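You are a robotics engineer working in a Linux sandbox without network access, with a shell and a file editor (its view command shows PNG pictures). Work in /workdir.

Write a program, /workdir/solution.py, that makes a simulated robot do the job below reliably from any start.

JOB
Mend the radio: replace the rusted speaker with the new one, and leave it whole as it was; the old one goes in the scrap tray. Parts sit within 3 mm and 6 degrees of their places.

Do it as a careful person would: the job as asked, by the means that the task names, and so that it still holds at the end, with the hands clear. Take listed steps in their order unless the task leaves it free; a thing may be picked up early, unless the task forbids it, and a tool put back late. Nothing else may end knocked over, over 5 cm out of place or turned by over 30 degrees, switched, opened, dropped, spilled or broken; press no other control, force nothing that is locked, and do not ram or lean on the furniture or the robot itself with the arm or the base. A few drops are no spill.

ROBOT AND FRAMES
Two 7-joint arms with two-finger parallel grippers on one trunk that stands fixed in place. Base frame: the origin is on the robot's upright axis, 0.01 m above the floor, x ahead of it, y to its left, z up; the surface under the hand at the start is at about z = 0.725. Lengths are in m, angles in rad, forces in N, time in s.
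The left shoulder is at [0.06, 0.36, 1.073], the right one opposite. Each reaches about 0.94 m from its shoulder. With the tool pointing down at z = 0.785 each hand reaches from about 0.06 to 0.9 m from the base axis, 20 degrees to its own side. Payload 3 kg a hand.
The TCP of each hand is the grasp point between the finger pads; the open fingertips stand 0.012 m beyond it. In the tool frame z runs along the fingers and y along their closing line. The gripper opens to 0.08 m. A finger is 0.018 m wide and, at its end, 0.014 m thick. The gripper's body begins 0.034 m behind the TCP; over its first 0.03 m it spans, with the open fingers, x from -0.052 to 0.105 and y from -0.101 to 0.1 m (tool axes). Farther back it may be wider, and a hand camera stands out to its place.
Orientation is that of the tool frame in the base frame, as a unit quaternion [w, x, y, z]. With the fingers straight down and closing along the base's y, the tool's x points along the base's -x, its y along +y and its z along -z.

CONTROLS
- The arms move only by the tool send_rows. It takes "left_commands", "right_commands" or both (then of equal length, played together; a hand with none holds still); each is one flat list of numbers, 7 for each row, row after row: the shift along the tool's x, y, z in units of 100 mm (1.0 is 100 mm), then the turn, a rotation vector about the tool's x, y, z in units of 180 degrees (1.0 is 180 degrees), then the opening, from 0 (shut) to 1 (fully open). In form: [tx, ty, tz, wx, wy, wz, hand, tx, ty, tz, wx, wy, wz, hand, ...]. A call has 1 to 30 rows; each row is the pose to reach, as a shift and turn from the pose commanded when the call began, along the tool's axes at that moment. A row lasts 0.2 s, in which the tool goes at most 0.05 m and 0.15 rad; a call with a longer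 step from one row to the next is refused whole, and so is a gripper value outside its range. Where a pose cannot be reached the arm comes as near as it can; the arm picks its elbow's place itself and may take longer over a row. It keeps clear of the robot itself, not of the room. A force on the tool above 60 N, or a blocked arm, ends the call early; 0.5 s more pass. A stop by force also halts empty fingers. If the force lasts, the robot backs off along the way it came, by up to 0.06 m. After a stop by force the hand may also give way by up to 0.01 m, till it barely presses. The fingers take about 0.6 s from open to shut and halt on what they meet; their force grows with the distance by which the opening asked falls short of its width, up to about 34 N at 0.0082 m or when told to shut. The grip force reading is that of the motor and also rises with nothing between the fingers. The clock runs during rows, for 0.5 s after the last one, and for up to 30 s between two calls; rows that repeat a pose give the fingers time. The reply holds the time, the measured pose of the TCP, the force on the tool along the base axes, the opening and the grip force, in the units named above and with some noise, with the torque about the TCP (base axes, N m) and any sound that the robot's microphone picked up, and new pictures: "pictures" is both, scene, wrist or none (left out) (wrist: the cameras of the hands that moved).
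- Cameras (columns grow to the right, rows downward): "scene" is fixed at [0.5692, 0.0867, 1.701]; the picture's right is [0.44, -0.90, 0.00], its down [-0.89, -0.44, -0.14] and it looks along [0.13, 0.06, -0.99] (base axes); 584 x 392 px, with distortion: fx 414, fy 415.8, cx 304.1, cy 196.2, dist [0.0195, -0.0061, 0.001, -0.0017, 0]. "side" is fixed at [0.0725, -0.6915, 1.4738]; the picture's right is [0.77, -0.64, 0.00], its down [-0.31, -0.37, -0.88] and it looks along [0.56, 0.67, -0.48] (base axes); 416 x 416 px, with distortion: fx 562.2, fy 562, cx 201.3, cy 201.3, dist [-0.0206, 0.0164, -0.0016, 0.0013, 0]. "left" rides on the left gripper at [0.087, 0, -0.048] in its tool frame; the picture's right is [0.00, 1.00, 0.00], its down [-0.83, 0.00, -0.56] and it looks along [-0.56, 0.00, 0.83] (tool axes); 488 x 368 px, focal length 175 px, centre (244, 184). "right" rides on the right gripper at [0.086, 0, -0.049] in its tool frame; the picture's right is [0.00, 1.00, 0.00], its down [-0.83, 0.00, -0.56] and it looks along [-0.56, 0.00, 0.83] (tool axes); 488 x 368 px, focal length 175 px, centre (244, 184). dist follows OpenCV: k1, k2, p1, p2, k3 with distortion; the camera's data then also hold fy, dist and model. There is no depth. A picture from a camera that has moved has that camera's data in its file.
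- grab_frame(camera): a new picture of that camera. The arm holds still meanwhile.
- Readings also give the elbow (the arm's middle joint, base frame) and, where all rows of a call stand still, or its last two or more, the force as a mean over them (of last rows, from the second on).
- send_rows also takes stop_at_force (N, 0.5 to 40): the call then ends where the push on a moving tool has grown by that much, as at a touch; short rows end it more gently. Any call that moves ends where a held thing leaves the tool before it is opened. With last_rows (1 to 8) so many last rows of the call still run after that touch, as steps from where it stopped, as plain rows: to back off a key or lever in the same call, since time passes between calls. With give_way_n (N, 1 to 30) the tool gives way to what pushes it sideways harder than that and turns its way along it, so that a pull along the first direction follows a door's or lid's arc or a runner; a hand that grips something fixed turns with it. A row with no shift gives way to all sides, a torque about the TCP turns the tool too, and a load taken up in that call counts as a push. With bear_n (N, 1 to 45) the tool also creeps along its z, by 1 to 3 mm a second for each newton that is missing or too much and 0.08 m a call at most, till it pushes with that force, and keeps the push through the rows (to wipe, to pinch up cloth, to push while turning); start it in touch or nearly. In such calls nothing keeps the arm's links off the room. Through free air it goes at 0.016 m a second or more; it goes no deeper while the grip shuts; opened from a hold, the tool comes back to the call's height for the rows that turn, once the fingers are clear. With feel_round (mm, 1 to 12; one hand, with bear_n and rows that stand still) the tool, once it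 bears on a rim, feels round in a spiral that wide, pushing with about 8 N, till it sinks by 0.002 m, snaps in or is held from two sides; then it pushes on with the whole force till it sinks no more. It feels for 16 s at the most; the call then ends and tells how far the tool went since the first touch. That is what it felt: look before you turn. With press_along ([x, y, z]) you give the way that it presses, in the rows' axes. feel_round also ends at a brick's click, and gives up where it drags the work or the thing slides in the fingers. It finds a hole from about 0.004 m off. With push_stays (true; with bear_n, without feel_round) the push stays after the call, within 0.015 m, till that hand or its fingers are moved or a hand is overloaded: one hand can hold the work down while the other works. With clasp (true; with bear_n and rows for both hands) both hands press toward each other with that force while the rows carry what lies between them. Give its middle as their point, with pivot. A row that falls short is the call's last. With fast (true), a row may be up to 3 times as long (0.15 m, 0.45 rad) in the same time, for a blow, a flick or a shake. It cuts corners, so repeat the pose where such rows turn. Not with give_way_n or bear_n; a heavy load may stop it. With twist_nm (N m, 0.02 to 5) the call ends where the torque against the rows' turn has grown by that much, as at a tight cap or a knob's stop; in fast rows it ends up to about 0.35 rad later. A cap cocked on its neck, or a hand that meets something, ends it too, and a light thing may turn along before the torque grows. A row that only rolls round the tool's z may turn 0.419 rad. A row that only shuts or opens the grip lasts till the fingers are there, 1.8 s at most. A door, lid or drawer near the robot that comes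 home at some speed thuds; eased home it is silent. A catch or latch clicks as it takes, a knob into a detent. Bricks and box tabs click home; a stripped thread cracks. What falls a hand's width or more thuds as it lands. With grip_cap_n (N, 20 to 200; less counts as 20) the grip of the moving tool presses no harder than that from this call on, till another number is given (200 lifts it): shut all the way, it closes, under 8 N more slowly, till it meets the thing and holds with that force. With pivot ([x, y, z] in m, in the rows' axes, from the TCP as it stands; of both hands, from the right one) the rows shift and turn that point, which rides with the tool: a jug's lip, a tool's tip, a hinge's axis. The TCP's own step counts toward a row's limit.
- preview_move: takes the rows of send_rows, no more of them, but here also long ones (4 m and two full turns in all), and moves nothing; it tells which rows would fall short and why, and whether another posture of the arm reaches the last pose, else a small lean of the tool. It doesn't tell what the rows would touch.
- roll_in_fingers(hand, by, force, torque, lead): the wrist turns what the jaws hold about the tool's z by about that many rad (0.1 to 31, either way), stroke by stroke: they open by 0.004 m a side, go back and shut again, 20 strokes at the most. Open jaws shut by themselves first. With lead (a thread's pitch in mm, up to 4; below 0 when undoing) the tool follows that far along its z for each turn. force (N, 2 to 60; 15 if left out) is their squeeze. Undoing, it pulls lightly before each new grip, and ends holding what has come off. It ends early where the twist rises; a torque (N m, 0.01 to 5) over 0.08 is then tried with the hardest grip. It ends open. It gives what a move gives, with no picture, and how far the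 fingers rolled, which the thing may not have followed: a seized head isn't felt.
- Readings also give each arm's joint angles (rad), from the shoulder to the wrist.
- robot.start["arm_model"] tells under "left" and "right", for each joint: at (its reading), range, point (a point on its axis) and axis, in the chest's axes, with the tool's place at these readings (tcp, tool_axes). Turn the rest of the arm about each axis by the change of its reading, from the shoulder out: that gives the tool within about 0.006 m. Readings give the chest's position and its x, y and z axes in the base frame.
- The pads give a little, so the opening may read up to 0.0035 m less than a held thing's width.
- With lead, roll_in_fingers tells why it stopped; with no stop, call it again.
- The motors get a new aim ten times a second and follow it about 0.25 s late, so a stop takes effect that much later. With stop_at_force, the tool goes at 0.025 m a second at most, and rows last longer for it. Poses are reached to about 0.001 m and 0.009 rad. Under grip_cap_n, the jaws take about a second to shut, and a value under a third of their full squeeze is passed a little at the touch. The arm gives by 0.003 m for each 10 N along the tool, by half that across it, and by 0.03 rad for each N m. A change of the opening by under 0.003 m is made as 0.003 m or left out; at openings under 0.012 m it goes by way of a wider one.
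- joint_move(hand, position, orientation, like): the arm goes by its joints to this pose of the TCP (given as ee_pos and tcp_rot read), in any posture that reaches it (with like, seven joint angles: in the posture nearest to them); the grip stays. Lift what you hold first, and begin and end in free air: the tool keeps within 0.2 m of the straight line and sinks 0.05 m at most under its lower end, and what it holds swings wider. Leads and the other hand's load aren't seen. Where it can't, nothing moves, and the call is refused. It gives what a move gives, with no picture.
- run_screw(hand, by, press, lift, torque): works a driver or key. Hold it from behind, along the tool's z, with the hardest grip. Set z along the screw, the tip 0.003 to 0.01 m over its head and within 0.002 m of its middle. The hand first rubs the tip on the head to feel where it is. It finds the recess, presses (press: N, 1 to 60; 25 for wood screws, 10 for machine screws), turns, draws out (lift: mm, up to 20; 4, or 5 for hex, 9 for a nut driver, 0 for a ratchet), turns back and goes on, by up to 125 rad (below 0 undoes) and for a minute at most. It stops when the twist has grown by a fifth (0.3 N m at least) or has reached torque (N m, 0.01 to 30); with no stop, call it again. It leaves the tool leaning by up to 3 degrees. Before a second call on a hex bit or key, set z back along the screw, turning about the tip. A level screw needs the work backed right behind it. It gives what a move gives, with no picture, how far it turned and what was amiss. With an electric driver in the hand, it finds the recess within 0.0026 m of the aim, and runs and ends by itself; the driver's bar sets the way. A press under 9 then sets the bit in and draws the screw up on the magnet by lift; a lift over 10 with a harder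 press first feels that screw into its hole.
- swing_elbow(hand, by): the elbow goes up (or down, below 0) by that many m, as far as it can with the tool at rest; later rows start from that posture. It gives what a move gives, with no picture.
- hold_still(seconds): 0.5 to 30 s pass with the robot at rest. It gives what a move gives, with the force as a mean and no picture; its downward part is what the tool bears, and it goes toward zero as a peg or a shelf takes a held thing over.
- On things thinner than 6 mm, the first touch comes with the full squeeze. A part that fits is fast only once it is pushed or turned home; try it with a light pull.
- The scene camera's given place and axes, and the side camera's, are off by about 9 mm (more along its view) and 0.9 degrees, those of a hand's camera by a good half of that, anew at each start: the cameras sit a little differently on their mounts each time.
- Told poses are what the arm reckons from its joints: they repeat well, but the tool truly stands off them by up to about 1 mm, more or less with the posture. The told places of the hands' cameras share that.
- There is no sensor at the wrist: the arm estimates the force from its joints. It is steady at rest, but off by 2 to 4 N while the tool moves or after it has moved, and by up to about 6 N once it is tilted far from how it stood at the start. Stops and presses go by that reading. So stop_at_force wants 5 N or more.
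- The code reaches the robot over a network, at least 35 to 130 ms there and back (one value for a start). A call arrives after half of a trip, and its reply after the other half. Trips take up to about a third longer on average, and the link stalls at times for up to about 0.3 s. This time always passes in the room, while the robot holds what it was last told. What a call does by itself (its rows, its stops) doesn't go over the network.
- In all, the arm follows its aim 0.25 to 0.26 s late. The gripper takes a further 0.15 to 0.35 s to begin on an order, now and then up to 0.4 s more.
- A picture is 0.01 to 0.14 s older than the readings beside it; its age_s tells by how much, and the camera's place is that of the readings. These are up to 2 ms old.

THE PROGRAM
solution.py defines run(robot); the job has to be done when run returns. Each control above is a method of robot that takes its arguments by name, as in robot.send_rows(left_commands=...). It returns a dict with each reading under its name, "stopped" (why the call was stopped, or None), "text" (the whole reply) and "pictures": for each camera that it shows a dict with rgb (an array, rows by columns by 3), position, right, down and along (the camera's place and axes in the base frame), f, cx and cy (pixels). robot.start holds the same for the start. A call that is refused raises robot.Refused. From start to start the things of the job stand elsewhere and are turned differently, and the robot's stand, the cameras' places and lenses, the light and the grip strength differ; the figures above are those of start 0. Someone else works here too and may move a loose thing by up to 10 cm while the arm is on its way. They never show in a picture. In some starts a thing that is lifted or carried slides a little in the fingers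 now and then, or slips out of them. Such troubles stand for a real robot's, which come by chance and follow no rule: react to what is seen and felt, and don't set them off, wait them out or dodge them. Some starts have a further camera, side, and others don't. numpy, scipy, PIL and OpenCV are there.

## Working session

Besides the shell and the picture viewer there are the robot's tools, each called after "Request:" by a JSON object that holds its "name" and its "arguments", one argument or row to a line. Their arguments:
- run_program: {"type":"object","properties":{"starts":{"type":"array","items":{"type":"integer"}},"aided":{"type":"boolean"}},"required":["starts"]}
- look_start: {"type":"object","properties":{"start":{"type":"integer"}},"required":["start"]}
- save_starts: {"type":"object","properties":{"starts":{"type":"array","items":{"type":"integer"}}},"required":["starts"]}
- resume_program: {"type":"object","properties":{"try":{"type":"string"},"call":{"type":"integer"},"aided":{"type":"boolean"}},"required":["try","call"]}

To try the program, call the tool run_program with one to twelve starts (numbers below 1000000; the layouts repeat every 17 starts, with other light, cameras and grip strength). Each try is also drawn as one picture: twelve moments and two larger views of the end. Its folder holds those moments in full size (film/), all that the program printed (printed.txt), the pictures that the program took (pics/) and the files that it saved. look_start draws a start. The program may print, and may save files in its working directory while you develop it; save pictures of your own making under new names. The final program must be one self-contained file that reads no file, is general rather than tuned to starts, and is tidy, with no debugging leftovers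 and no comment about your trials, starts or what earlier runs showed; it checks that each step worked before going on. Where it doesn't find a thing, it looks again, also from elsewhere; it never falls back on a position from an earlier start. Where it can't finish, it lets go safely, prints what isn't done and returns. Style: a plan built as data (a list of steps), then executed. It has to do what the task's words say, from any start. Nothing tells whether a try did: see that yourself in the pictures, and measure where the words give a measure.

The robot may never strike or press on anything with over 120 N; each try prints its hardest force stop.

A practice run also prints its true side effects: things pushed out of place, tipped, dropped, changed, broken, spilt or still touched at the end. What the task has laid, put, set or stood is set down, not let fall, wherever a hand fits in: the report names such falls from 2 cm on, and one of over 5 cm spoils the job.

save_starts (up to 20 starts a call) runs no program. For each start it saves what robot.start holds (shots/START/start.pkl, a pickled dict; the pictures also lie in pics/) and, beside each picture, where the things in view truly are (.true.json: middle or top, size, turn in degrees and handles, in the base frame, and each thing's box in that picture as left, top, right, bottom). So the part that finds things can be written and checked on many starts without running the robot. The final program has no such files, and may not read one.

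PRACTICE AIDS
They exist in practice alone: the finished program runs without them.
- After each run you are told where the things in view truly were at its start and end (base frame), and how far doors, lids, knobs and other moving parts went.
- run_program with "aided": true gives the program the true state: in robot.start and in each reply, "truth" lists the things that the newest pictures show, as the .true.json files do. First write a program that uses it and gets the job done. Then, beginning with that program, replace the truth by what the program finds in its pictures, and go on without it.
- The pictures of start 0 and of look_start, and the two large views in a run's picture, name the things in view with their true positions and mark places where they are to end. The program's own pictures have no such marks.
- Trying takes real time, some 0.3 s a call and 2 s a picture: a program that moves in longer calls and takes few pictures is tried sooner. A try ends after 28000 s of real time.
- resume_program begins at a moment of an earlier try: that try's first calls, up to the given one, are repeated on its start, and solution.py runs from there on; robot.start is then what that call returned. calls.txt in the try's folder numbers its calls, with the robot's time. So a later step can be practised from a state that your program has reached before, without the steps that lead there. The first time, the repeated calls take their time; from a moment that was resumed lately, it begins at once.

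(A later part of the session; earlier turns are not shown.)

```bash
cd /workdir; cat src/d_arm.py src/e_bench.py
```

```text
# ---------------------------------------------------------------- arms

PLAIN_POSTURE = [0, 0.2, 0, 2.2, 0, 0.8, 0]


class Trouble(Exception):
    """Something did not go as planned; the step may be tried again."""


class Overload(Trouble):
    """The robot stopped because the force on a hand passed its limit."""


def fingertip_depth(lean):
    """How far below the TCP the fingers end."""
    return 12 * np.cos(np.radians(lean)) + 9 * abs(np.sin(np.radians(lean)))


def hand_points(opening):
    """Points on the underside of a hand, in the tool's frame."""
    points = [(x, side * (opening / 2 + y), np.interp(y, (14, 14.1, 25, 32), (12, -5, -21, -34)))
              for x in np.linspace(-9, 9, 5) for side in (1, -1) for y in np.arange(0.5, 30, 3.3)]
    points += [(x, y, np.interp(x, (-50, -36, 45, 105), (-43, -34, -34, -55)))
               for x in range(-50, 110, 14) for y in range(-98, 99, 14) if abs(x) < 40 or abs(y) < 45]
    return np.array(points)


class Arm:
    def __init__(self, robot, side, note):
        self.robot, self.side, self.note = robot, side, note
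        self.sign = 1 if side == 'left' else -1
        self.shoulder = 1000 * np.array(robot.start['chest position']) + [60, 360 * self.sign, 0]
        self.load = None  # the width of what it holds
        self.read(robot.start)
        self.aim, self.opening = self.pose, self.width
        self.lens = None

    def read(self, reply):
        w, x, y, z = reply[self.side + '_tcp_rot']
        turn = Rotation.from_quat([x, y, z, w]).as_rotvec(degrees=True)
        self.pose = motion([*1000 * np.array(reply[self.side + '_ee_pos']), *turn])
        self.force = np.array(reply[self.side + '_wrist_force'])
        self.width = 1000 * reply[self.side + '_grip_width']
        self.joints = reply[self.side + '_joint angles']
        if 'is now the measured one' in (reply.get('stopped') or ''):
            self.aim = self.pose

    def spare_reach(self, tool):
        """How much farther the wrist could stretch with the tool at this pose."""
        axis = tool[..., :3, 2]
        to_shoulder = self.shoulder - (tool[..., :3, 3] - 207 * axis)
        return 719 - np.hypot(norm(np.cross(to_shoulder, axis), axis=-1) - 88, (to_shoulder * axis).sum(-1))

    def overturn(self, yaw):
        """By how much a yaw of the tool is beyond the wrist's range, which is wider outward than inward."""
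        off = wrap(yaw + 35 * self.sign)
        return off - np.clip(off, -110, 110)

    def within_reach(self, tool):
        """This pose, drawn toward the shoulder as far as is needed."""
        while self.spare_reach(tool) < 25:
            tool = at(*10 * unit(self.shoulder[:2] - tool[:2, 3])) @ tool
        return tool

    def hand(self, tool):
        fingers = [Thing(FINGER, tool @ at(yaw=turn) @ at(y=self.width / 2)) for turn in (0, 180)]
        return [*fingers, Thing(PALM, tool)]

    def move(self, *waypoints, opening=None, step=45, touch=None, rest=0):
        """Goes through the waypoints; tells whether a touch of that force ended the move."""
        if opening is not None:
            self.opening, self.load = min(opening, 80), None
        poses = []
        for first, last in zip((self.aim, *waypoints), waypoints):
            distance, angle = apart(first, last)
            count = int(max(distance / step, angle / 8)) + 1
            poses += [between(first, last, row / count) for row in range(1, count + 1)]
        poses += poses[-1:] * rest
        return any(self.send(poses[row:row + 30], touch) for row in range(0, len(poses), 30))

    def send(self, poses, touch):
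        rows = [[*steps_of(inv(self.aim) @ pose) / [100, 100, 100, 180, 180, 180],
                 np.clip(self.opening / 80, 0, 1)] for pose in poses]
        options = {self.side + '_commands': np.ravel(rows).tolist()}
        if touch:
            options['stop_at_force'] = touch
        reply = self.robot.send_rows(**options)
        self.note(reply)
        stop = reply['stopped'] or ''
        if self.load and ('left the tool' in stop or abs(self.width - self.load) > min(6, 0.8 * self.load)):
            self.load, stop = None, f'the load slipped in the {self.side} hand'
        if not stop and 'out of reach' not in reply['text']:
            self.aim = between(poses[-1], self.pose, 0.3 * (norm(self.force) < 8))  # keeps drift out
            return False
        if touch and 'as much as was asked' in stop:
            way, gone = ((pose - self.aim)[:3, 3] for pose in (poses[-1], self.pose))
            self.aim = between(self.aim, poses[-1], gone @ way / max(way @ way, 1))
            return True
        self.aim, self.load = self.pose, None if f'{self.side} hand' in stop else self.load
        if 'passed its limit' in stop:
            raise Overload(stop)
        raise Trouble(stop or f'the {self.side} hand fell short of its aim')

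    def rise(self, height, **options):
        return self.move(raised(self.aim, height), **options)

    def advance(self, distance, **options):
        return self.move(self.aim @ at(z=distance), **options)

    def strain(self, push):
        """With the fingers in touch: one step toward a push downward, or a pull if below zero.

        It leans a little with the fingers, so that the table's friction helps against tipping.
        """
        wanted = push * np.append(-0.18 * self.pose[:2, 2], 1)
        give = np.clip((self.force - wanted) * (0.15, 0.15, 0.35), -5, 5)
        self.move(at(*give) @ self.aim, step=1.5 if push > 0 else 8)

    def open_to(self, opening):
        self.move(self.aim, opening=opening, rest=1)

    def shut_on(self, width, leeway):
        """Shuts the fingers; tells whether they hold something of about that width, else opens them again."""
        opening = self.opening
        self.open_to(0)
        if max(width - 4, 0.4) < self.width < width + leeway:
            self.load = self.width
        else:
            self.open_to(opening)
        return self.load is not None

    def settle(self, goal, tolerance):
        """Trims away what the joints' friction has left between the tool and its goal."""
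        for _ in range(8):
            if norm(steps_of(inv(self.pose) @ goal) * [1, 1, 0.2, 0.3, 0.3, 1]) < tolerance:
                break
            self.move(goal)

    def unwind(self):
        """In free air: leaves a posture in which the shoulder is wound far round."""
        if abs(self.joints[0]) + abs(self.joints[2]) > 1.5:
            x, y, z, w = Rotation.from_matrix(self.pose[:3, :3]).as_quat().tolist()
            self.read(self.robot.joint_move(hand=self.side, position=(self.pose[:3, 3] / 1000).tolist(),
                                            orientation=[w, x, y, z], like=PLAIN_POSTURE))
            self.aim = self.pose


# ---------------------------------------------------------------- the bench as seen

HEADROOM = 12  # what is carried stays this far above what it passes over


def widen(heights, cells):
    return cv2.dilate(heights, np.ones((2 * cells + 1,) * 2))


class Bench:
    """What lies where, and the ways of finding that out."""

    CELL = 4
    AREA = np.stack(np.meshgrid(np.arange(300, 1100, CELL), np.arange(-600, 1000, CELL),
                                indexing='ij'), -1)

    def __init__(self, robot):
        self.robot = robot
        self.left, self.right = Arm(robot, 'left', self.note), Arm(robot, 'right', self.note)
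        self.table = TABLE_HEIGHT
        self.bare = np.zeros(self.AREA.shape[:2], bool)
        self.things = {}
        self.places = {}  # kept free for these things
        self.random = np.random.default_rng(0)
        self.snapped = SNAP_FITS
        self.radio = self.tray = None

    # -- the model

    def home(self, name):
        """The pose of a part in the radio's frame."""
        return at(0, *np.multiply(PARTS[name].home, self.radio.scale))

    def seat(self, name):
        """Where a thing belongs; a part that fits over another is shifted with that."""
        if name == 'radio':
            return self.things['holder'].pose
        part, shift = PARTS[name], (0, 0)
        if part.hugs and self.things[part.base].carrier is self.radio:
            shift = np.clip((self.things[part.base].offset - self.home(part.base))[:2, 3], -1.3, 1.3)
        return self.radio.pose @ at(*shift) @ self.home(name)

    def assembly(self, names):
        """The shape of the housing with these parts in it."""
        solids = list(HOUSING.solids)
        for name in names:
            shift = [0, *PARTS[name].home]
            solids += [solid._replace(low=solid.low + shift, high=solid.high + shift)
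                       for solid in PARTS[name].shape.solids]
        return Shape(*solids)

    def count_snaps(self, change):
        self.snapped = SNAP_FITS[:max(len(self.snapped) + change, 0)]
        self.radio.shape = self.assembly(self.snapped)

    def note(self, reply):
        """Takes in the readings and the sounds: a snap fit snaps as it shuts and pops as it opens."""
        self.left.read(reply)
        self.right.read(reply)
        for sound in re.findall('snap|pop', ''.join(re.findall('heard.*', reply['text']))):
            self.count_snaps(1 if sound == 'snap' else -1)

    def whole(self, thing):
        """A thing as it looks with the loose parts that lie in it."""
        if thing is not self.radio or 'chassis' in self.snapped:
            return thing
        names = [name for name in PARTS if self.things[name].carrier is thing]
        return Thing(self.assembly(names), thing.pose, thing.scale, thing.name)

    def others(self, *left_out):
        return [thing for thing in self.things.values()
                if thing not in left_out and thing.name not in self.snapped]

    def standing(self, *left_out):
        """The things on the table, without those left out and whatever rides on them or an arm."""
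        away = [*left_out, self.held_by(self.left), self.held_by(self.right)]
        return [thing for thing in self.others(*away) if not (thing.carrier and thing.carrier in away)]

    def other(self, arm):
        return self.right if arm is self.left else self.left

    def held_by(self, arm):
        return next((thing for thing in self.things.values() if thing.carrier is arm), None)

    def lose(self, thing, why):
        """Gives up on where a loose thing was thought to be."""
        thing.lost = True
        raise Trouble(why)

    def cells(self, points):
        index = np.round((points[..., :2] - self.AREA[0, 0]) / self.CELL).astype(int)
        return tuple(np.moveaxis(np.clip(index, 0, np.array(self.bare.shape) - 1), -1, 0))

    def plane(self, height=0):
        return np.dstack([self.AREA, np.full(self.bare.shape, self.table + height)])

    def relief(self, things):
        """A map of how high these things stand above the table."""
        heights = np.zeros(self.bare.shape, np.float32)
        blocks = [carry(thing.frame, corners_of(solid)) for thing in things
                  for solid in thing.shape.solids]
        for corners in sorted(blocks, key=lambda corners: corners[:, 2].max()):
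            hull = cv2.convexHull(np.int32(np.transpose(self.cells(corners)[::-1])))
            cv2.fillConvexPoly(heights, hull, corners[:, 2].max() - self.table)
        return heights

    def blobs(self, mask, smallest):
        """The connected areas of a map that cover so many square millimetres, largest first."""
        _, labels, stats, _ = cv2.connectedComponentsWithStats(np.uint8(mask))
        areas = stats[:, cv2.CC_STAT_AREA] * self.CELL ** 2
        return [self.AREA[labels == k] for k in np.argsort(-areas) if k and areas[k] >= smallest]

    def table_top(self):
        hull = cv2.convexHull(np.int32(np.transpose(self.cells(self.blobs(self.bare, 0)[0])[::-1])))
        return cv2.fillConvexPoly(np.zeros(self.bare.shape, np.uint8), hull, 1)

    def room(self, free):
        """A map of how far it is to the nearest place that isn't free."""
        return self.CELL * cv2.distanceTransform(np.uint8(free), cv2.DIST_L2, 5)

    def obstacles(self, *left_out):
        """A map of heights that also counts the places kept free, and takes unknown things as steep."""
        kept = [self.things[name].moved_to(pose) for name, pose in self.places.items()
                if self.things[name] not in left_out]
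        known = widen(self.relief(self.standing()), 3) > 0
        unknown = ~self.bare & ~known & (self.table_top().cumsum(0) > 2)
        guess = 1.5 * self.room(unknown) + 10 * unknown
        return np.maximum(self.relief(self.standing(*left_out) + kept), np.float32(guess))

    # -- getting about

    def clearing(self, tools, points, heights):
        """For each tool pose: the height at which these points on the tool pass over a map of heights."""
        swept = carry(tools, points)
        lack = widen(heights, 4)[self.cells(swept)] + self.table + HEADROOM - swept[..., 2]
        return tools[..., 2, 3] + lack.max(-1)

    def low_way(self, arm, straight):
        """The way for a load: bent round high things and the table's edge, and close over the rest."""
        held = self.held_by(arm)
        load = carry(inv(arm.pose), held.points)
        bulges = lattice((150, 30), (150, 30), None, None, None, None)[:, None] - np.eye(4)
        ways = straight + np.sin(np.linspace(0, np.pi, len(straight)))[:, None, None] * bulges
        points, obstacles = np.concatenate([hand_points(arm.width), load]), self.obstacles(held)
        least = np.array([self.clearing(way, points, obstacles) for way in ways])
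        least[:, [0, -1]] = np.maximum(least[:, [0, -1]], straight[[0, -1], 2, 3])
        strides = norm(np.gradient(ways[..., :2, 3], axis=1), axis=2)
        gone = strides.cumsum(1)
        ways[..., 2, 3] = (least[:, None] - np.abs(gone[:, None] - gone[..., None])).max(2)
        brink = np.clip(50 - self.room(self.table_top()), 0, 40)[self.cells(carry(ways, load))].max(2)
        risk = ways[..., 2, 3] - self.table - 15 + 3 * brink + 50 * np.maximum(10 - arm.spare_reach(ways), 0)
        return ways[(strides * risk).sum(1).argmin()]

    def travel(self, arm, goal, opening=None):
        """Takes a hand to a pose, over whatever stands between."""
        if abs(arm.joints[0]) > 1.9 or arm.joints[1] > 1.55:
            self.stand_by(arm)
        if abs(yaw_of(goal) - yaw_of(arm.aim)) > 170:
            self.travel(arm, arm.within_reach(at(*arm.aim[:2, 3], self.table + 110) @ pointing_down()))
        distance, angle = apart(arm.aim, goal)
        shares = np.linspace(0, 1, int(max(distance / 18, angle / 7)) + 2)
        straight = np.array([between(arm.aim, goal, share) for share in shares])
        if self.held_by(arm):
            arm.move(*self.low_way(arm, straight), goal, step=30, rest=1)
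        else:
            points = hand_points(max(arm.width, opening or 0))
            cruise = self.clearing(straight, points, self.relief(self.standing())).max() + 10
            up, over = (raised(pose, max(cruise - pose[2, 3], 0)) for pose in (arm.aim, goal))
            arm.move(up, over, goal, opening=opening, rest=1)
        if apart(arm.pose, goal)[0] > 4:
            arm.aim = arm.pose
            arm.move(goal, rest=1)

    def stand_by(self, arm):
        goal = at(620, 480 * arm.sign, self.table + 220) @ pointing_down(-45 * arm.sign)
        if apart(arm.aim, goal)[0] > 20:
            arm.move(raised(arm.aim, max(0, self.table + 140 - arm.aim[2, 3])), goal)
            with suppress(self.robot.Refused):
                arm.unwind()

    def look(self, arm):
        picture = self.robot.grab_frame(camera=arm.side)['pictures'][arm.side]
        if not arm.lens:
            self.measure_lens(arm, picture)
        view = View(picture, arm.lens)
        other = self.other(arm)
        view.hands = arm.hand(view.tool) + other.hand(other.pose)
        view.width = arm.width
        self.bare |= view.colour_at('table', self.plane()) == 1
        return view

    def look_at(self, arm, target, distance, yaw=0, elevation=88):
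        """A picture from that far off the target, looking toward yaw and down by the elevation.

        Where the arm doesn't reach that far, it looks less steeply.
        """
        for down in range(elevation, 49, -2):
            tool = pointing_down(yaw, CAMERA_ELEVATION - down)
            eye = target - (at(yaw=yaw) @ motion([0, 0, 0, 0, down, 0]))[:3, 0] * distance
            goal = at(*eye - tool[:3, :3] @ CAMERA_PLACE) @ tool
            if arm.spare_reach(goal) > 25:
                break
        self.stand_by(self.other(arm))
        self.travel(arm, arm.within_reach(goal), None if self.held_by(arm) else 80)
        return self.look(arm)

    # -- calibration

    def measure_lens(self, arm, picture):
        """Finds from the fingers in its picture how a camera sits, and what it shows as white."""
        lens = Lens(inv(arm.pose) @ told_pose(picture))
        view, edges = View(picture, lens), finger_outline(arm.width)
        frames = lattice((15, 1), (15, 1), (27, 1.5), None, None, None) @ inv(lens.mount)
        frame = frames[in_batches(lambda some: view.edge_score(some, edges), frames).argmax()]
        steps, (share,) = fit([(view, edges)], lambda steps: [motion(steps) @ frame],
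                              (3, 3, 3, 0, 0.5, 0.5))
        if share < 0.6:
            raise Trouble(f'the {arm.side} fingers do not show in their camera')
        lens.error = inv(motion(steps) @ frame @ lens.mount)
        spots = [(9, side * (arm.width / 2 + y), z) for side in (1, -1) for y, z in FINGER_WHITE]
        columns, rows = np.round(view.project(carry(view.tool, np.array(spots)))).astype(int).T
        lens.white = np.median(picture['rgb'][rows, columns], 0)
        arm.lens = lens

    def measure_table(self):
        """Finds the table's height by touching a bare place of it."""
        arm = self.left
        merit = np.minimum(self.room(self.bare), 80) - 0.1 * norm(self.AREA - LOOKOUTS.mean(0) + (80, 0), axis=2)
        x, y = self.AREA.reshape(-1, 2)[merit.argmax()]
        above = at(x, y, self.table + 45) @ pointing_down()
        arm.move(raised(above, 150), raised(above, 50), opening=0)
        if arm.move(above, step=5, touch=9) or not arm.rise(-60, step=4, touch=7):
            raise Trouble('the table is not where it seemed')
        self.table = arm.pose[2, 3] - fingertip_depth(0)
        arm.rise(150)

    def measure_radio(self, directions):
        """Fits the radio's pose and size, and the left camera's seat, to views from all round."""
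        radio, lens, views = self.radio, self.left.lens, []
        for yaw, elevation in directions:
            middle = (radio.pose @ at(0, 10, 40))[:3, 3]
            view = self.look_at(self.left, middle, 150, yaw_of(radio.pose) + yaw, elevation)
            views.append(view)
        poses = radio.pose @ lattice((9, 1), (9, 1), None, None, None, (3, 1.5))
        trials = [Thing(radio.shape, radio.pose, radio.scale * k) for k in (0.94, 0.97, 1, 1.03, 1.06)]
        merit = [sum(scores(view, trial, view.hands, poses) for view in views) for trial in trials]
        size, place = np.unravel_index(np.argmax(merit), np.shape(merit))
        radio.scale = trials[size].scale
        radio.put(poses[place])

        def to_cameras(steps):
            error = lens.error @ motion(steps[:6])
            frame = radio.pose @ motion(steps[6:12]) @ np.diag([radio.scale + steps[12]] * 3 + [1])
            return ([inv(view.told @ error) @ frame for view in views]
                    + [inv(lens.mount @ error)] * len(views))

        for _ in range(2):
            holder = self.things.get('holder') or Thing(HOLDER, radio.pose, radio.scale)
            radio.sightings = [(view, outline(radio, view.eye, [holder, *view.hands])) for view in views]
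            fingers = [(view, finger_outline(view.width)) for view in views]
            steps, shares = fit(radio.sightings + fingers, to_cameras,
                                (2, 2, 2, 0.7, 0.7, 0.7, 3, 3, 0, 0, 0, 2, 0.03))
            lens.error = lens.error @ motion(steps[:6])
            radio.put(radio.pose @ motion(steps[6:12]))
            radio.scale += steps[12]
        if np.mean(shares[:len(views)]) < 0.45:
            raise Trouble('the radio does not look as it should')
        return views

    # -- finding things

    def spot(self, thing, view, poses):
        """The best match of a thing in a picture among widely spread poses, or None."""
        others = [other for other in self.others(thing) if other.carrier is not thing] + view.hands
        thing, found = self.whole(thing), []
        above = thing.moved_to(np.eye(4))
        spots = patches(above, np.array([0, 0, 1e4]))
        merit = in_batches(lambda some: view.colour_score(inv(view.camera) @ some @ above.frame, spots), poses)
        near = lattice((8, 1.6), (8, 1.6), None, None, None, None if thing.shape.round else (8, 2))
        while len(found) < 6 and merit.max(initial=0) > 0.35:
            pose = poses[merit.argmax()]
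            found.append(match(view, thing.moved_to(pose), others, pose, near, (3, 3, 1, 0, 0, 3)))
            alike = (norm(poses[:, :3, 3] - pose[:3, 3], axis=1) < 20) & (poses[:, :3, 1] @ pose[:3, 1] > 0.9)
            merit[alike] = 0
        return max((one for one in found if quality(one) > 1.38), key=quality, default=None)

    def likely_poses(self, view, colour, height, yaws, floor=0):
        """Upright poses wherever that colour shows at that height over the table."""
        shows = view.colour_at(colour, self.plane(height)) * self.table_top() == 1
        shows &= norm(self.AREA - view.eye[:2], axis=2) < 1.3 * (view.eye[2] - self.table)
        steps = [(x, y, self.table + floor, 0, 0, yaw)
                 for x, y in self.AREA[::2, ::2][shows[::2, ::2]] for yaw in yaws]
        return motion(steps) if steps else np.zeros((0, 4, 4))

    def find_radio(self, views):
        """Looks closely wherever the clip's orange shows beside the holder's blue."""
        merit = 1
        for colour, height in (('blue', 8), ('orange', 62)):
            shows = sum(view.colour_at(colour, self.plane(height)) == 1 for view in views)
            merit = merit * cv2.GaussianBlur(np.float32(shows), (0, 0), 10)
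        for yaw in (0, -40, 0):
            x, y = self.AREA.reshape(-1, 2)[merit.argmax()]
            view = self.look_at(self.left, np.array([x, y, self.table + 40]), 210, yaw, 68)
            poses = self.likely_poses(view, 'orange', 62, range(0, 360, 10), HOLDER_FLOOR) @ at(y=-35)
            trials = [Thing(self.assembly(self.snapped), np.eye(4), size, 'radio') for size in np.arange(0.86, 1.15, 0.04)]
            found = [(one, trial) for trial in trials for one in [self.spot(trial, view, poses)] if one]
            if found:
                one, trial = max(found, key=lambda pair: quality(pair[0]))
                return trial.moved_to(level(one.pose, self.table + HOLDER_FLOOR))
            if yaw:
                merit[norm(self.AREA - (x, y), axis=2) < 100] = 0
        raise Trouble('the radio is not to be seen')

    def find_tray(self, views):
        """Notes where the tray is, by the first picture that shows it whole."""
        for view in views:
            red = np.uint8(view.colour_at('red', self.plane()) * view.colour_at('red', self.plane(TRAY_RIM)))
            for blob in self.blobs(cv2.morphologyEx(red, cv2.MORPH_CLOSE, np.ones((3, 3))), 4000):
                (x, y), sides, yaw = cv2.minAreaRect(np.float32(blob))
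                if min(sides) > 65 and max(sides) < 150:
                    shape = tray_shape(*np.divide(sides, 2) + 3)
                    self.things['tray'] = self.tray = Thing(shape, at(x, y, self.table, yaw), name='tray')
                    return
        raise Trouble('the scrap tray is not to be seen')

    def lookouts(self, near=None):
        """Views from above: first of a place, then of the table round it."""
        places = LOOKOUTS if near is None else [near, *sorted(LOOKOUTS, key=lambda place: norm(place - near))]
        for x, y in places:
            yield self.look_at(self.left, np.array([x, y, self.table]), 260, elevation=74)

    def check_tray(self, view):
        spots = patches(self.tray, view.eye, self.others(self.tray) + view.hands)
        shifts = lattice((40, 5), (40, 5), None, None, None, None)
        merit = view.colour_score(inv(view.camera) @ shifts @ self.tray.frame, spots)
        if merit.max() < 0.3 or norm(shifts[merit.argmax(), :2, 3]) > 19:
            self.lose(self.tray, 'the scrap tray is not where it was')

    def search_places(self, thing, overviews):
        """Where to look for a thing: where it was last, then what stands out in views from above."""
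        if not overviews:
            yield (thing.pose @ thing.middle)[:3, 3]
        yield from Search(self, thing, overviews or list(self.lookouts())).places(LOOKOUTS.mean(0), 600)

    def find(self, thing, overviews=()):
        """Finds how a thing lies, wherever and whichever way up, from three sides."""
        for place in self.search_places(thing, overviews):
            for _ in range(2):
                place = np.array([*place[:2], self.table + 20])
                views = [self.look_at(self.left, place, 180, yaw, elevation)
                         for yaw, elevation in ((-55, 62), (0, 86), (55, 62))]
                if not (self.radio.lost or self.radio.carrier) and norm(self.radio.pose[:3, 3] - place) < 160:
                    self.track(self.radio, views[1])
                pose = Search(self, thing, views).best_lie(place)
                if pose is None or all(mistaken(view, thing.moved_to(pose), self.others(thing) + view.hands)
                                       for view in views):
                    break
                before, place = place, (pose @ thing.middle)[:3, 3]
                if norm((place - before)[:2]) < 60:
                    turned = thing.shape.symmetric and pose[:3, 1] @ thing.pose[:3, 1] < 0
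                    thing.put(pose @ at(yaw=180 * turned))
                    return thing.touch()
        raise Trouble(f'the {thing.name} is not to be seen')

    def track(self, thing, view, leeway=12):
        """Updates the pose of a resting thing from a picture; tells whether it was there."""
        others = self.others(thing) + view.hands
        turn = None if thing.shape.round else (leeway / 2, 1.5)
        spread = (3, 3, 0.15, 0, 0, 0 if thing.shape.round else 3)
        found = match(view, thing, others, thing.pose,
                      lattice((leeway, 1.5), (leeway, 1.5), None, None, None, turn), spread, 3)
        if quality(found) < 1.6 and not thing.carrier:
            poses = thing.pose @ lattice((112, 8), (112, 8), None, None, None, turn and (30, 10))
            free = self.relief(self.standing(thing))[self.cells(poses[:, :3, 3])] == 0
            moved = self.spot(thing, view, poses[free])
            if moved and quality(moved) > quality(found) + 0.1:
                found, thing.sightings = moved, []
        if thing.sightings:
            unmoved = refine(view, thing, others, thing.pose, spread, thing.sightings)
            if believable(unmoved) and unmoved.edges > found.edges - 0.2:
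                found = unmoved
            else:
                thing.sightings = []
        if not believable(found) or mistaken(view, thing.moved_to(found.pose), others):
            return False
        found = refine(view, thing.moved_to(found.pose), others, found.pose, spread, thing.sightings)
        thing.sightings = [found.sighting, *thing.sightings[:2]]
        thing.put(raised(found.pose, thing.pose[2, 3] - found.pose[2, 3]), thing.carrier)
        return True

    def track_held(self, arm, view):
        """Updates how a thing lies in the fingers from a picture, and notes whether it slid askew."""
        thing = self.held_by(arm)
        seen, others = thing.moved_to(view.tool @ thing.offset), self.standing() + view.hands
        found = refine(view, seen, others, view.tool, (0.4, 0.4, 0.2, 0.1, 0.15, 0))
        slid = match(view, seen, others, view.tool,
                     lattice((12, 1.2), None, (12, 1.2), None, (20, 2), None), (1, 0.3, 1, 0.2, 2, 0))
        if slid.edges > found.edges + 0.15 and max(apart(slid.pose, seen.pose)) > 1.5:
            along, _, deeper, _, pitch, _ = steps_of(inv(view.tool) @ slid.pose @ inv(thing.offset))
            found, thing.askew = slid, np.any(np.abs([along, deeper, pitch]) > (7, 1.5, 1.5))
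        thing.offset = inv(view.tool) @ found.pose
```

```bash
cd /workdir; cat src/e_search.py src/e_spinch.py; cat dev/log.py
```

```text
# ---------------------------------------------------------------- searching for a thing that lies any way up

Clue = namedtuple('Clue', 'view rays reach gains known')
Lie = namedtuple('Lie', 'credit edges colours pose')
SQUARE_TURNS = motion([(0, 0, 0, *turn) for turn in Rotation.create_group('O').as_rotvec(degrees=True)])


def squared(pose):
    """A pose turned so that the nearest of its axes is plumb."""
    axis = pose[:3, np.abs(pose[2, :3]).argmax()]
    return at(*pose[:3, 3]) @ swing(axis, (0, 0, np.sign(axis[2]))) @ at(*-pose[:3, 3]) @ pose


class Search:
    """Looks for a thing in that part of some pictures which the known things leave unexplained."""

    HEIGHTS = np.arange(5, 70, 14)

    def __init__(self, bench, thing, views):
        self.bench, self.thing, self.views = bench, bench.whole(thing), views
        self.others, self.seat = bench.standing(thing), bench.seat(thing.name)
        self.from_middle = inv(self.thing.middle) @ thing.size
        relief = bench.relief(self.others)
        self.known = widen(np.uint8(bench.bare | (relief > 0)), 6) * bench.table_top()
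        self.lowest, self.highest = bench.table - widen(-relief, 2), bench.table + widen(relief, 2)

    def clue(self, view, points):
        """For rays toward these points: what each solid's colour would gain over what is known."""
        rays, pixels = unit(points - view.eye), view.project(points)
        reach, expected, _ = cast(view.eye, rays, self.others + view.hands)
        to_table = (self.bench.table - 1 - view.eye[2]) / np.minimum(rays[:, 2], -1e-3)
        reach = np.minimum(reach, to_table)
        ends = view.eye + reach[:, None] * rays
        shows = {colour: view.read(view.colour_maps, LAYER.get('shaded ' + colour, layer), pixels)
                 for colour, layer in LAYER.items()}
        explained = sum((expected == colour) * shown for colour, shown in shows.items())
        in_radio = np.all(np.abs(carry(inv(self.bench.radio.frame), ends)) < (30, 70, 16), 1)
        explained[in_radio & (expected == self.thing.shape.colour)] *= 0.35
        explained[(expected == 'silver') & (shows['grey'] == 1)] *= 0.35
        colours = [solid.colour for solid in self.thing.shape.solids]
        shows['any'] = np.maximum(shows[colours[0]], explained)
        gains = np.array([np.maximum(shows[colour], 0.35) - explained for colour in colours])
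        reach *= view.inside(pixels) & (expected != 'hand')
        return Clue(view, *map(np.float32, (rays, reach, gains, self.known[self.bench.cells(ends)])))

    def clues_round(self, place):
        points = self.bench.random.normal(place, 0.5 * self.thing.radius + 4, (1800, 3))
        return [self.clue(view, points) for view in self.views]

    def places(self, near, within=240):
        """The likeliest places of its middle."""
        bench, spread = self.bench, self.thing.radius / self.bench.CELL
        distance = norm(bench.AREA - near[:2], axis=2)
        merit = np.zeros((len(self.HEIGHTS), *distance.shape), np.float32)
        for layer, height in zip(merit, self.HEIGHTS):
            points = bench.plane(height)[distance < within]
            seen, own, alike = sums = np.zeros((3, *distance.shape), np.float32)
            for view in self.views:
                clue = self.clue(view, points)
                shown = clue.reach > norm(points - view.eye, axis=1) - 3
                gain = shown * np.maximum(clue.gains[0] - 0.25, -0.1)
                sums[:, distance < within] += [shown, gain * clue.known, gain]
            layer[:] = (cv2.GaussianBlur(own / np.maximum(seen, 2.5), (0, 0), spread / 3)
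                        - cv2.GaussianBlur(alike / np.maximum(seen, 2.5), (0, 0), spread))
        merit *= (distance < within) * np.exp(-distance / within) * (bench.AREA[..., 0] < FARTHEST)
        places, least = [], max(0.4 * merit.max(), 0.04)
        while len(places) < 4 and merit.max() > least:
            layer, row, column = np.unravel_index(merit.argmax(), merit.shape)
            places.append(bench.plane(self.HEIGHTS[layer])[row, column])
            merit[:, norm(bench.AREA - places[-1][:2], axis=2) < self.thing.radius] = 0
        return places

    def colour_gain(self, clues, middles, some=slice(None)):
        """For poses of its middle: how well it explains the colours, less for hovering or being sunk."""
        frames = middles @ self.from_middle
        back, total = np.float32(inv(frames)), 0
        for view, rays, reach, gains, known in clues:
            origins = np.float32(carry(back, view.eye[None])).transpose(2, 0, 1)
            local = back[:, :3, :3].transpose(1, 0, 2) @ rays[some].T
            nearest, gain = reach[some], 0
            for solid, gained in zip(self.thing.shape.solids, gains[:, some] * known[some]):
                start = enter(solid, origins, local)[0]
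                gain, nearest = np.where(start < nearest, gained, gain), np.minimum(start, nearest)
            total += gain.mean(1) / len(clues)
        points = carry(frames, self.thing.shape.corner[::5])
        cells = self.bench.cells(points)
        sunk, hovering = (self.lowest[cells] - points[..., 2]).max(1), (points[..., 2] - self.highest[cells]).min(1)
        return total - 0.015 * np.maximum(np.maximum(sunk, hovering) - 2, 0)

    def edge_gain(self, middles, first=0):
        """For poses of its middle: how much of what faces the cameras lies on edges."""
        shape, frames, total = self.thing.shape, middles @ self.from_middle, 0
        some = slice(first, None, len(shape.corner) // 70 + 1)
        edges = Outline(shape.corner[some], shape.tangent[some], 1)
        for view in self.views:
            sight = carry(inv(frames), view.eye[None]) - edges.points
            shows = np.maximum(*((sight * face[some]).sum(2) for face in (shape.face_a, shape.face_b))) > 0
            found = view.edges_at(*view.trace(inv(view.camera) @ frames, edges))
            total += (found * shows).sum(1) / np.maximum(shows.sum(1), 10) / len(self.views)
        return total

    def climb(self, clues, place):
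        """From each of the square ways to lie, goes by random steps toward a better match; best first."""
        def merit(middles, quarter):
            flat = middles.reshape(-1, 4, 4)
            gain = self.colour_gain(clues, flat, slice(quarter, None, 4)) + 0.5 * self.edge_gain(flat, quarter)
            return gain.reshape(middles.shape[:-2])

        radius, sides = self.thing.radius, self.thing.shape.high - self.thing.shape.low
        stride = np.array([radius] * 3 + [*57 / np.sqrt(np.maximum(1 - unit(sides) ** 2, 0.16))])
        starts = at(*place) @ lattice(None, None, None, None, None, (45, 15)) @ SQUARE_TURNS[:, None]
        middles = starts[np.arange(len(starts)), merit(starts, 0).argmax(1)]
        for turn, share in enumerate(np.geomspace(0.3, 0.015, 36)):
            steps = share * stride * self.bench.random.normal(size=(len(middles), 24, 6))
            steps[:, 0] = 0
            best = np.argsort(-merit(middles[:, None] @ motion(steps), turn % 4))[:, :4, None]
            middles = middles @ motion([0.4, 0.3, 0.2, 0.1] @ np.take_along_axis(steps, best, 1))
        return middles[np.argsort(-merit(middles, 0) - merit(middles, 2))]

    def polish(self, clues, middle, tilt):
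        """Lays the outline on the edges, tilting it by about that much at most."""
        for reaches in ((5, 4, 3), (2.5, 2, 1.5)):
            trial, pivot = self.thing.moved_to(middle @ inv(self.thing.middle)), at(*middle[:3, 3])
            sightings = [(view, outline(trial, view.eye, self.others + view.hands)) for view in self.views]

            def to_cameras(steps):
                frame = pivot @ motion(steps) @ inv(pivot) @ trial.frame
                return [inv(view.camera) @ frame for view in self.views]

            steps, shares = fit(sightings, to_cameras, (2, 2, 2, tilt, tilt, 5), reaches)
            middle = pivot @ motion(steps) @ inv(pivot) @ middle
        lengths = [edges.weights @ view.inside(view.project(carry(trial.frame, edges.points)))
                   for view, edges in sightings]
        credit = np.mean(np.subtract(shares, 0.65) * lengths) / (2 * trial.radius)
        colours = self.colour_gain(clues, middle[None])[0]
        pose = middle @ inv(trial.middle)
        distance, angle = apart(self.thing.pose, pose)
        odds = 0.04 * (tilt == 0) + 0.15 * (max(apart(self.seat, pose)) < 3)
        odds -= np.clip(distance / 600 - 0.1, 0, 0.2) + angle / 6000 * (not trial.shape.symmetric)
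        return Lie(credit + colours + odds, np.mean(shares), colours, pose)

    def best_lie(self, near):
        """The thing's pose, or None; of equal matches, one that is seated, square or near its last pose."""
        places, lies = self.places(near), [Lie(0, 0, 0, None)]
        seated = self.seat @ self.thing.middle
        if norm(seated[:2, 3] - near[:2]) < 100:
            lies.append(self.polish(self.clues_round(seated[:3, 3]), seated, 0))
        if self.thing.shape.round:
            cavity = carry(self.bench.radio.frame, np.array([(0, y, 14) for y in (-36, -12, 12, 36)]))
            places += [place for place in cavity if norm(place[:2] - near[:2]) < 100]
        for count, place in enumerate(places):
            if count > 1 and max(lie.credit for lie in lies) > 0.55:
                break
            clues = self.clues_round(place)
            middles = self.climb(clues, place)
            upright = middles[:, 2, 2] > 0
            for middle in (*middles[upright][:6], *middles[~upright][:6]):
                lies += [self.polish(clues, middle, 5), self.polish(clues, squared(middle), 0)]
        best = max(lies, key=lambda lie: lie.credit)
        by_edges = best.edges > 0.5 and best.credit > (0.15 if best.colours > 0.09 else 0.5)
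        by_colours = best.colours > 0.36 and best.edges > (0.2 if self.thing.shape.round else 0.45)
        return best.pose if by_edges or by_colours else None

# ---------------------------------------------------------------- gripping a thing that lies any way up

Pinch = namedtuple('Pinch', 'cost tool width opening depth')
FROM_BELOW = 110  # a tool that is turned further than this from a thing's top holds it upside down


def free_travel(tools, points, things, margin=0):
    """How far each tool can go along its z before one of these points on it meets a thing."""
    starts, travel = carry(tools @ at(z=-200), points), np.full(len(tools), 400.0)
    for thing in things:
        back = inv(thing.frame)
        origins, rays = carry(back, starts).T, (back[:3, :3] @ tools[:, :3, 2].T)[:, None]
        for solid in thing.shape.solids:
            if solid.colour != 'any':
                grown = solid._replace(low=solid.low - margin, high=solid.high + margin)
                travel = np.minimum(travel, enter(grown, origins, rays)[0].min(0))
    return travel - 200


def opposite_faces(thing):
    """For each pair of faces: their normal, their distance and points midway between them."""
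    for solid in thing.shape.solids:
        half = (solid.high - solid.low) / 2
        if solid.colour == 'any' or half.min() < 0.5:
            continue
        sides = [(spin, 0) for spin in range(0, 180, 15)] if solid.round else [(0, 0), (0, 1)]
        for spin, axis in [*sides, (0, 2)]:
            frame = thing.frame @ at(*solid.low + half, spin)
            extents = half * ((0, 0, 1) if solid.round and axis == 0 else np.arange(3) != axis)
            points = np.array(list(itertools.product(*(np.linspace(-e, e, int(e + 1.9)) for e in extents))))
            if solid.round:
                points = points[norm(points[:, :2], axis=1) <= half[0]]
            yield unit(frame[:3, axis]), 2 * thing.scale * half[axis], carry(frame, points)


def approaches(normal, points):
    """Tool poses from above that close along a normal, with the fingertips level with the first points."""
    tools = []
    for closing, lean in itertools.product((normal, -normal), (0, 12, -12, 24, -24, 35, -36, -50)):
        turn = pointing_down(np.degrees(np.arctan2(-closing[0], closing[1])), lean)
        turn = swing(turn[:3, 1], closing) @ turn
        x, y, z = carry(inv(turn), points).T
        for along in np.linspace(x.min() - 3, x.max() + 3, 3 + 2 * int(np.ptp(x) / 16)):
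            tools.append(turn @ at(along, y[0], z[np.abs(x - along) < 6].min() - fingertip_depth(0)))
    return np.array(tools)


def pinches(thing, obstacles, floor):
    """The ways to take a thing between two fingers among obstacles, best first."""
    found = []
    for normal, width, points in opposite_faces(thing):
        if width > 68 or abs(normal[2]) > 0.75:
            continue
        tools = approaches(normal, points)
        local = inv(thing.pose) @ tools
        slant, turned = (np.degrees(np.arccos(np.clip(-poses[:, 2, 2], -1, 1))) for poses in (tools, local))
        cost = 0.15 * slant + 0.3 * np.abs((inv(local) @ thing.middle)[:, 0, 3])
        cost += np.where(turned < FROM_BELOW, 0.3 * np.maximum(turned - 25, 0), 30 + 0.2 * (180 - turned))
        cost += 6 * (np.ptp(points @ thing.pose[:3, 2]) < 5) + 10 * np.abs(local[:, 2, 1])
        for play in (14, 9, 5):
            hand = np.concatenate([hand_points(width + play), hand_points(width + 2)])
            to_floor = (carry(tools, hand)[..., 2].min(1) - floor - 1 - slant / 15) / -tools[:, 2, 2]
            depth = reduce(np.minimum, (free_travel(tools, hand, obstacles, 1.2), to_floor,
                                        free_travel(tools, hand, [thing]) - 0.7, 9))
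            total = cost + 3 * np.maximum(7.5 - depth, 0) + 70 / play
            found += [Pinch(total[k], tools[k], width, width + play, depth[k]) for k in np.flatnonzero(depth > 4)]
    return sorted(found, key=lambda pinch: pinch.cost)

# ================= development instrumentation =================
import pickle as _pk, time as _tm, traceback as _tb, builtins as _bi, sys as _sys, resource as _rs
Arm.push=property(lambda a:a.force[2])
np.set_printoptions(precision=2,suppress=True,linewidth=200)
_S=dict(job=None,n=0,calls=0,truth={},t=0,depth=0,short=[])
_LOG=open('log.txt','w')
def _p(*a): _bi.print('%4d %s'%(_S['calls'],' '*_S['depth']),*a,file=_LOG,flush=True)
def print(*a): _p('!!',*a); _bi.print('[%d]'%_S['calls'],*[str(x)[:150] for x in a])
def _f(p): s=steps_of(p); return '(%.1f %.1f %.1f y%.1f t%.1f)'%(*s[:3],yaw_of(p),min(tilt_of(p),180-tilt_of(p)))
_TN={'radio':'radio housing','clip':'belt clip','battery':'flat battery pack','chassis':'radio chassis','can':'shield can','board':'circuit board','ring':'retainer','old speaker':'d speaker','new speaker':'new speaker','tray':'scrap tray'}
def _true(thing,pose=None):
    t=[v for k,v in _S['truth'].items() if k.endswith(_TN.get(thing.name,'?'))]
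    if not t: return ''
    t=t[0]; pose=thing.pose if pose is None else pose; sh=HOUSING if thing.name=='radio' else thing.shape
    c=carry(pose,((sh.low+sh.high)/2*thing.scale)[None])[0]
    return 'TRUE d%s yaw%+.1f tilt %s'%((c-np.array(t['centre'])*1000).round(1),0 if sh.round else wrap(yaw_of(pose)-t.get('yaw',0)-90,180),t.get('tilt'))
class _Robot:
    def __init__(s,r): s.r=r; s.start=r.start; s.Refused=r.Refused
    def __getattr__(s,k):
        def f(**kw):
            rep=getattr(s.r,k)(**kw); _S['calls']+=1
            if k=='grab_frame':
                _S['pic']=rep['pictures'][kw['camera']]; tr=rep.get('truth') or []
                _S['truth']={t['name']:t for t in (tr.get('things') if isinstance(tr,dict) else tr) if 'centre' in t}
            else:
                _S['t']=rep.get('time',_S['t'])
                ex=[l for l in rep['text'].split('\n') if not l.startswith(('time','left_','right_','chest','left joints','right joints','stops so far')) and 'as much as was asked;' not in l]
                if ex: _p('   text:',ex)
            return rep
        return f
def _wrap(cls,name,after=None,before=None):
    f=getattr(cls,name)
    def g(self,*a,**k):
        ctx=before(self,*a,**k) if before else None
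        _S['depth']+=1
        try: r=f(self,*a,**k)
        finally: _S['depth']-=1
        if after: after(self,r,ctx,*a,**k)
        return r
    g.__name__=name; setattr(cls,name,g)
def _state(job):
    key=lambda c:None if c is None else getattr(c,'side',None) or c.name
    return dict(table=job.table,bare=np.packbits(job.bare),snapped=list(job.snapped),places=dict(job.places),
      things={n:dict(solids=[tuple(s) for s in t.shape.solids],offset=t.offset,pose=t.pose,scale=t.scale,carrier=key(t.carrier),lost=t.lost,extra=dict(askew=t.askew,fallen=t.fallen)) for n,t in job.things.items()},
      arms={a.side:dict(pose=a.pose,aim=a.aim,width=a.width,opening=a.opening,load=a.load,lens=a.lens and dict(vars(a.lens))) for a in (job.left,job.right)})
def _look(job,view,ctx,arm):
    _S['n']+=1; view.n=_S['n']; pic={k:v for k,v in _S['pic'].items()}
    pic['rgb']=cv2.imencode('.png',pic['rgb'])[1]
    _pk.dump(dict(pic=pic,side=arm.side,truth=_S['truth'],state=_state(job),call=_S['calls']),open('v%03d.pkl'%view.n,'wb'))
_wrap(Bench,'look',_look)
_refine=refine
def refine(*a,**k):
    r=_refine(*a,**k); _S.setdefault('m',[]).append(r); return r
def _q(): m=_S.pop('m',[]); return ' '.join('e%.2f c%.2f'%(r.edges,r.colours) for r in m[-2:])
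def _b(job,thing,*a,**k): _S['m']=[]; return thing.pose
def _single(p0):
    m=_S.get('m'); return steps_of(inv(p0)@m[0].pose)[[0,1,2,5]] if m else ''
_wrap(Bench,'track',lambda job,r,p0,thing,view,*a,**k:_p('track v%d'%view.n,thing.name,r,_f(thing.pose),'single',_single(p0),'joint',steps_of(inv(p0)@thing.pose)[[0,1,5]],_q(),_true(thing)),_b)
def _bh(job,arm,view): _S['m']=[]; _S['v']=view.n; return job.held_by(arm).offset
_wrap(Bench,'track_held',lambda job,r,o,arm,view:_p('held v%d'%view.n,job.held_by(arm).name,'wide',steps_of(inv(view.tool)@_S['m'][1].pose@inv(o))[[0,2,4]],'SLID' if job.held_by(arm).askew else '','used',steps_of(job.held_by(arm).offset@inv(o)),_q(),_true(job.held_by(arm))),_bh)
_wrap(Bench,'find',lambda job,r,c,thing,*a:_p('found',thing.name,_f(thing.pose),_true(thing)),_b)
_wrap(Search,'polish',lambda s,r,c,*a:_S['lies'].append(r))
def _lie(s,r,c,near):
    L=sorted(_S['lies'],key=lambda l:-l.credit)
    if not L: return _p('lie v%d'%_S['n'],s.thing.name,'no places')
    b=L[0]; alt=next((o for o in L if o.pose[:3,2]@b.pose[:3,2]<0.9 or norm(o.pose[:3,3]-b.pose[:3,3])>6),Lie(0,0,0,np.eye(4)))
    _p('lie v%d'%_S['n'],s.thing.name,r is not None,'c%.2f e%.2f g%.2f tilt %.0f'%(*b[:3],tilt_of(b.pose)),'at',(inv(s.bench.radio.pose)@b.pose@s.thing.middle)[:3,3].round(),'alt c%.2f t%.0f'%(alt[0],tilt_of(alt.pose)),_true(s.thing,b.pose))
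_wrap(Search,'best_lie',_lie,lambda *a:_S.update(lies=[]))
_wrap(Job,'rests_well',lambda job,r,c,thing:_p('rests',thing.name,r,bool(thing.carrier)))
_wrap(Job,'close_on',lambda job,r,c,arm,thing,p:_p('pinched w%.1f'%arm.width,steps_of(inv(p.tool)@arm.pose)[:3]),lambda job,arm,thing,p:_p('PINCH',arm.side,thing.name,'cost %.0f'%p.cost,_f(p.tool),'w%.1f o%.1f d%.1f'%p[2:]))
_wrap(Arm,'unwind',lambda arm,r,c:c!=list(arm.joints) and print('UNWIND',arm.side,c[:3],arm.joints[:3]),lambda arm:list(arm.joints))
_wrap(Job,'drag_free',before=lambda job,thing:print('DRAG',thing.name))
_wrap(Job,'hand_over',before=lambda job,thing:print('HANDOVER',thing.name))
_wrap(Job,'set_down',before=lambda job,thing,place,lie:tilt_of(lie)>1 and _p('LAID tilt %.0f'%tilt_of(lie),_f(place@lie@inv(thing.offset))))
_wrap(Bench,'find_radio',lambda job,r,c,views:_p('find_radio v%d'%_S['n'],_f(r.pose),r.scale,'best %.2f'%max(m.edges+m.colours for m in _S['m']),_true(r)))
_wrap(Job,'choose_places',lambda job,r,c:_p('PLACES',*[k+_f(p) for k,p in job.places.items()]))
_wrap(Bench,'find_tray',lambda job,r,c,views:_p('find_tray',_f(job.tray.pose),job.tray.shape.high,_true(job.tray)))
_wrap(Bench,'measure_lens',lambda job,r,c,arm,pic:_p('lens',arm.side,steps_of(arm.lens.error),arm.lens.white))
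_wrap(Bench,'measure_radio',lambda job,r,c,*a:_p('radio',_f(job.radio.pose),'s %.4f'%job.radio.scale,'lens',steps_of(job.left.lens.error),_true(job.radio)))
_wrap(Arm,'settle',lambda arm,r,c,goal,*a,**k:_p('settle',arm.side,_S['calls']-c,steps_of(inv(arm.pose)@goal),'aim',steps_of(inv(arm.pose)@arm.aim),'spare %.0f'%arm.spare_reach(goal)),lambda *a,**k:_S['calls'])
_wrap(Job,'grasp',lambda job,r,c,arm,thing,grip,*a,**k:_p('grasp',thing.name,arm.side,tuple(grip),'dw %.1f'%(arm.width-grip.width*thing.scale),'off',steps_of(inv(arm.pose)@tool_for(thing,grip))[:3]))
_wrap(Job,'let_go',before=lambda job,arm,pose,*a,**k:_p('let_go',job.held_by(arm).name,_f(pose),'held at',steps_of(inv(pose)@job.held_by(arm).pose),'push %.1f'%arm.push))
_wrap(Job,'lower_into',lambda job,r,c,thing,place,*a,**k:(_p if r else print)('lower_into',thing.name,r,'touch at',steps_of(inv(place)@_S['touch']@thing.offset)))
_MV=open('moves.txt','w')
def _sent(arm,r,c,poses,touch):
    o=arm.note.__self__.other(arm)
    _S.update(touch=arm.pose) if touch else _S.update(least=min(_S.get('least',0),arm.push))
    _bi.print(_S['calls'],arm.side,next(n for n in (_sys._getframe(k).f_code.co_name for k in range(5,9)) if n not in ('move','<genexpr>')),len(poses),touch,r,'aim',_f(arm.aim),'pose',_f(arm.pose),'F %.0f %.0f %.1f w %.1f'%(*arm.force,arm.width),*(['| %s F %.0f %.0f %.0f'%(_f(o.pose),*o.force)] if norm(o.force)>9 else []),'j %.1f %.1f %.1f'%tuple(arm.joints[:3]),file=_MV,flush=True)
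_wrap(Arm,'send',_sent)
_wrap(Job,'still_there',lambda job,r,c,thing,view:(_p if r else print)('still v%d'%view.n,thing.name,r,_q(),_true(thing)),_b)
_wrap(Job,'touch_down',lambda job,r,c,arm,goal,*a,**k:_p('touch_down',arm.side,'dz %.1f'%(arm.pose[2,3]-goal[2,3]+1)))
_wrap(Job,'bear_down',lambda job,r,c,arm,f:f==54 and _p('bear_down',arm.side,'%.1f'%arm.push,job.snapped))
_wrap(Bench,'measure_table',lambda job,r,c:_p('TABLE %.1f'%job.table,_f(job.left.pose),[t['foot_top_z'][0] for k,t in _S['truth'].items() if k=='new speaker']))
_wrap(Job,'pull_off',lambda job,r,c,thing:_p('POP',thing.name,'%.1f'%_S['least']),lambda *a:_S.update(least=0))
PLAN=[(getattr(Job,s[0].__name__),*s[1:]) for s in PLAN]
_attempt=attempt
def attempt(job,step,*a,**k):
    _pk.dump(_state(job),open('s%03d.pkl'%_S['calls'],'wb'))
    return _attempt(job,step,*a,**k)
_run=run
def run(robot):
    _S['t0']=_tm.time()
    try: _run(_Robot(robot))
    except Exception: _p(_tb.format_exc()); _bi.print(_tb.format_exc()[-700:])
    _bi.print('calls',_S['calls'],'pics',_S['n'],'sim %.0f real %.0f'%(_S['t'],_tm.time()-_S['t0']))
```

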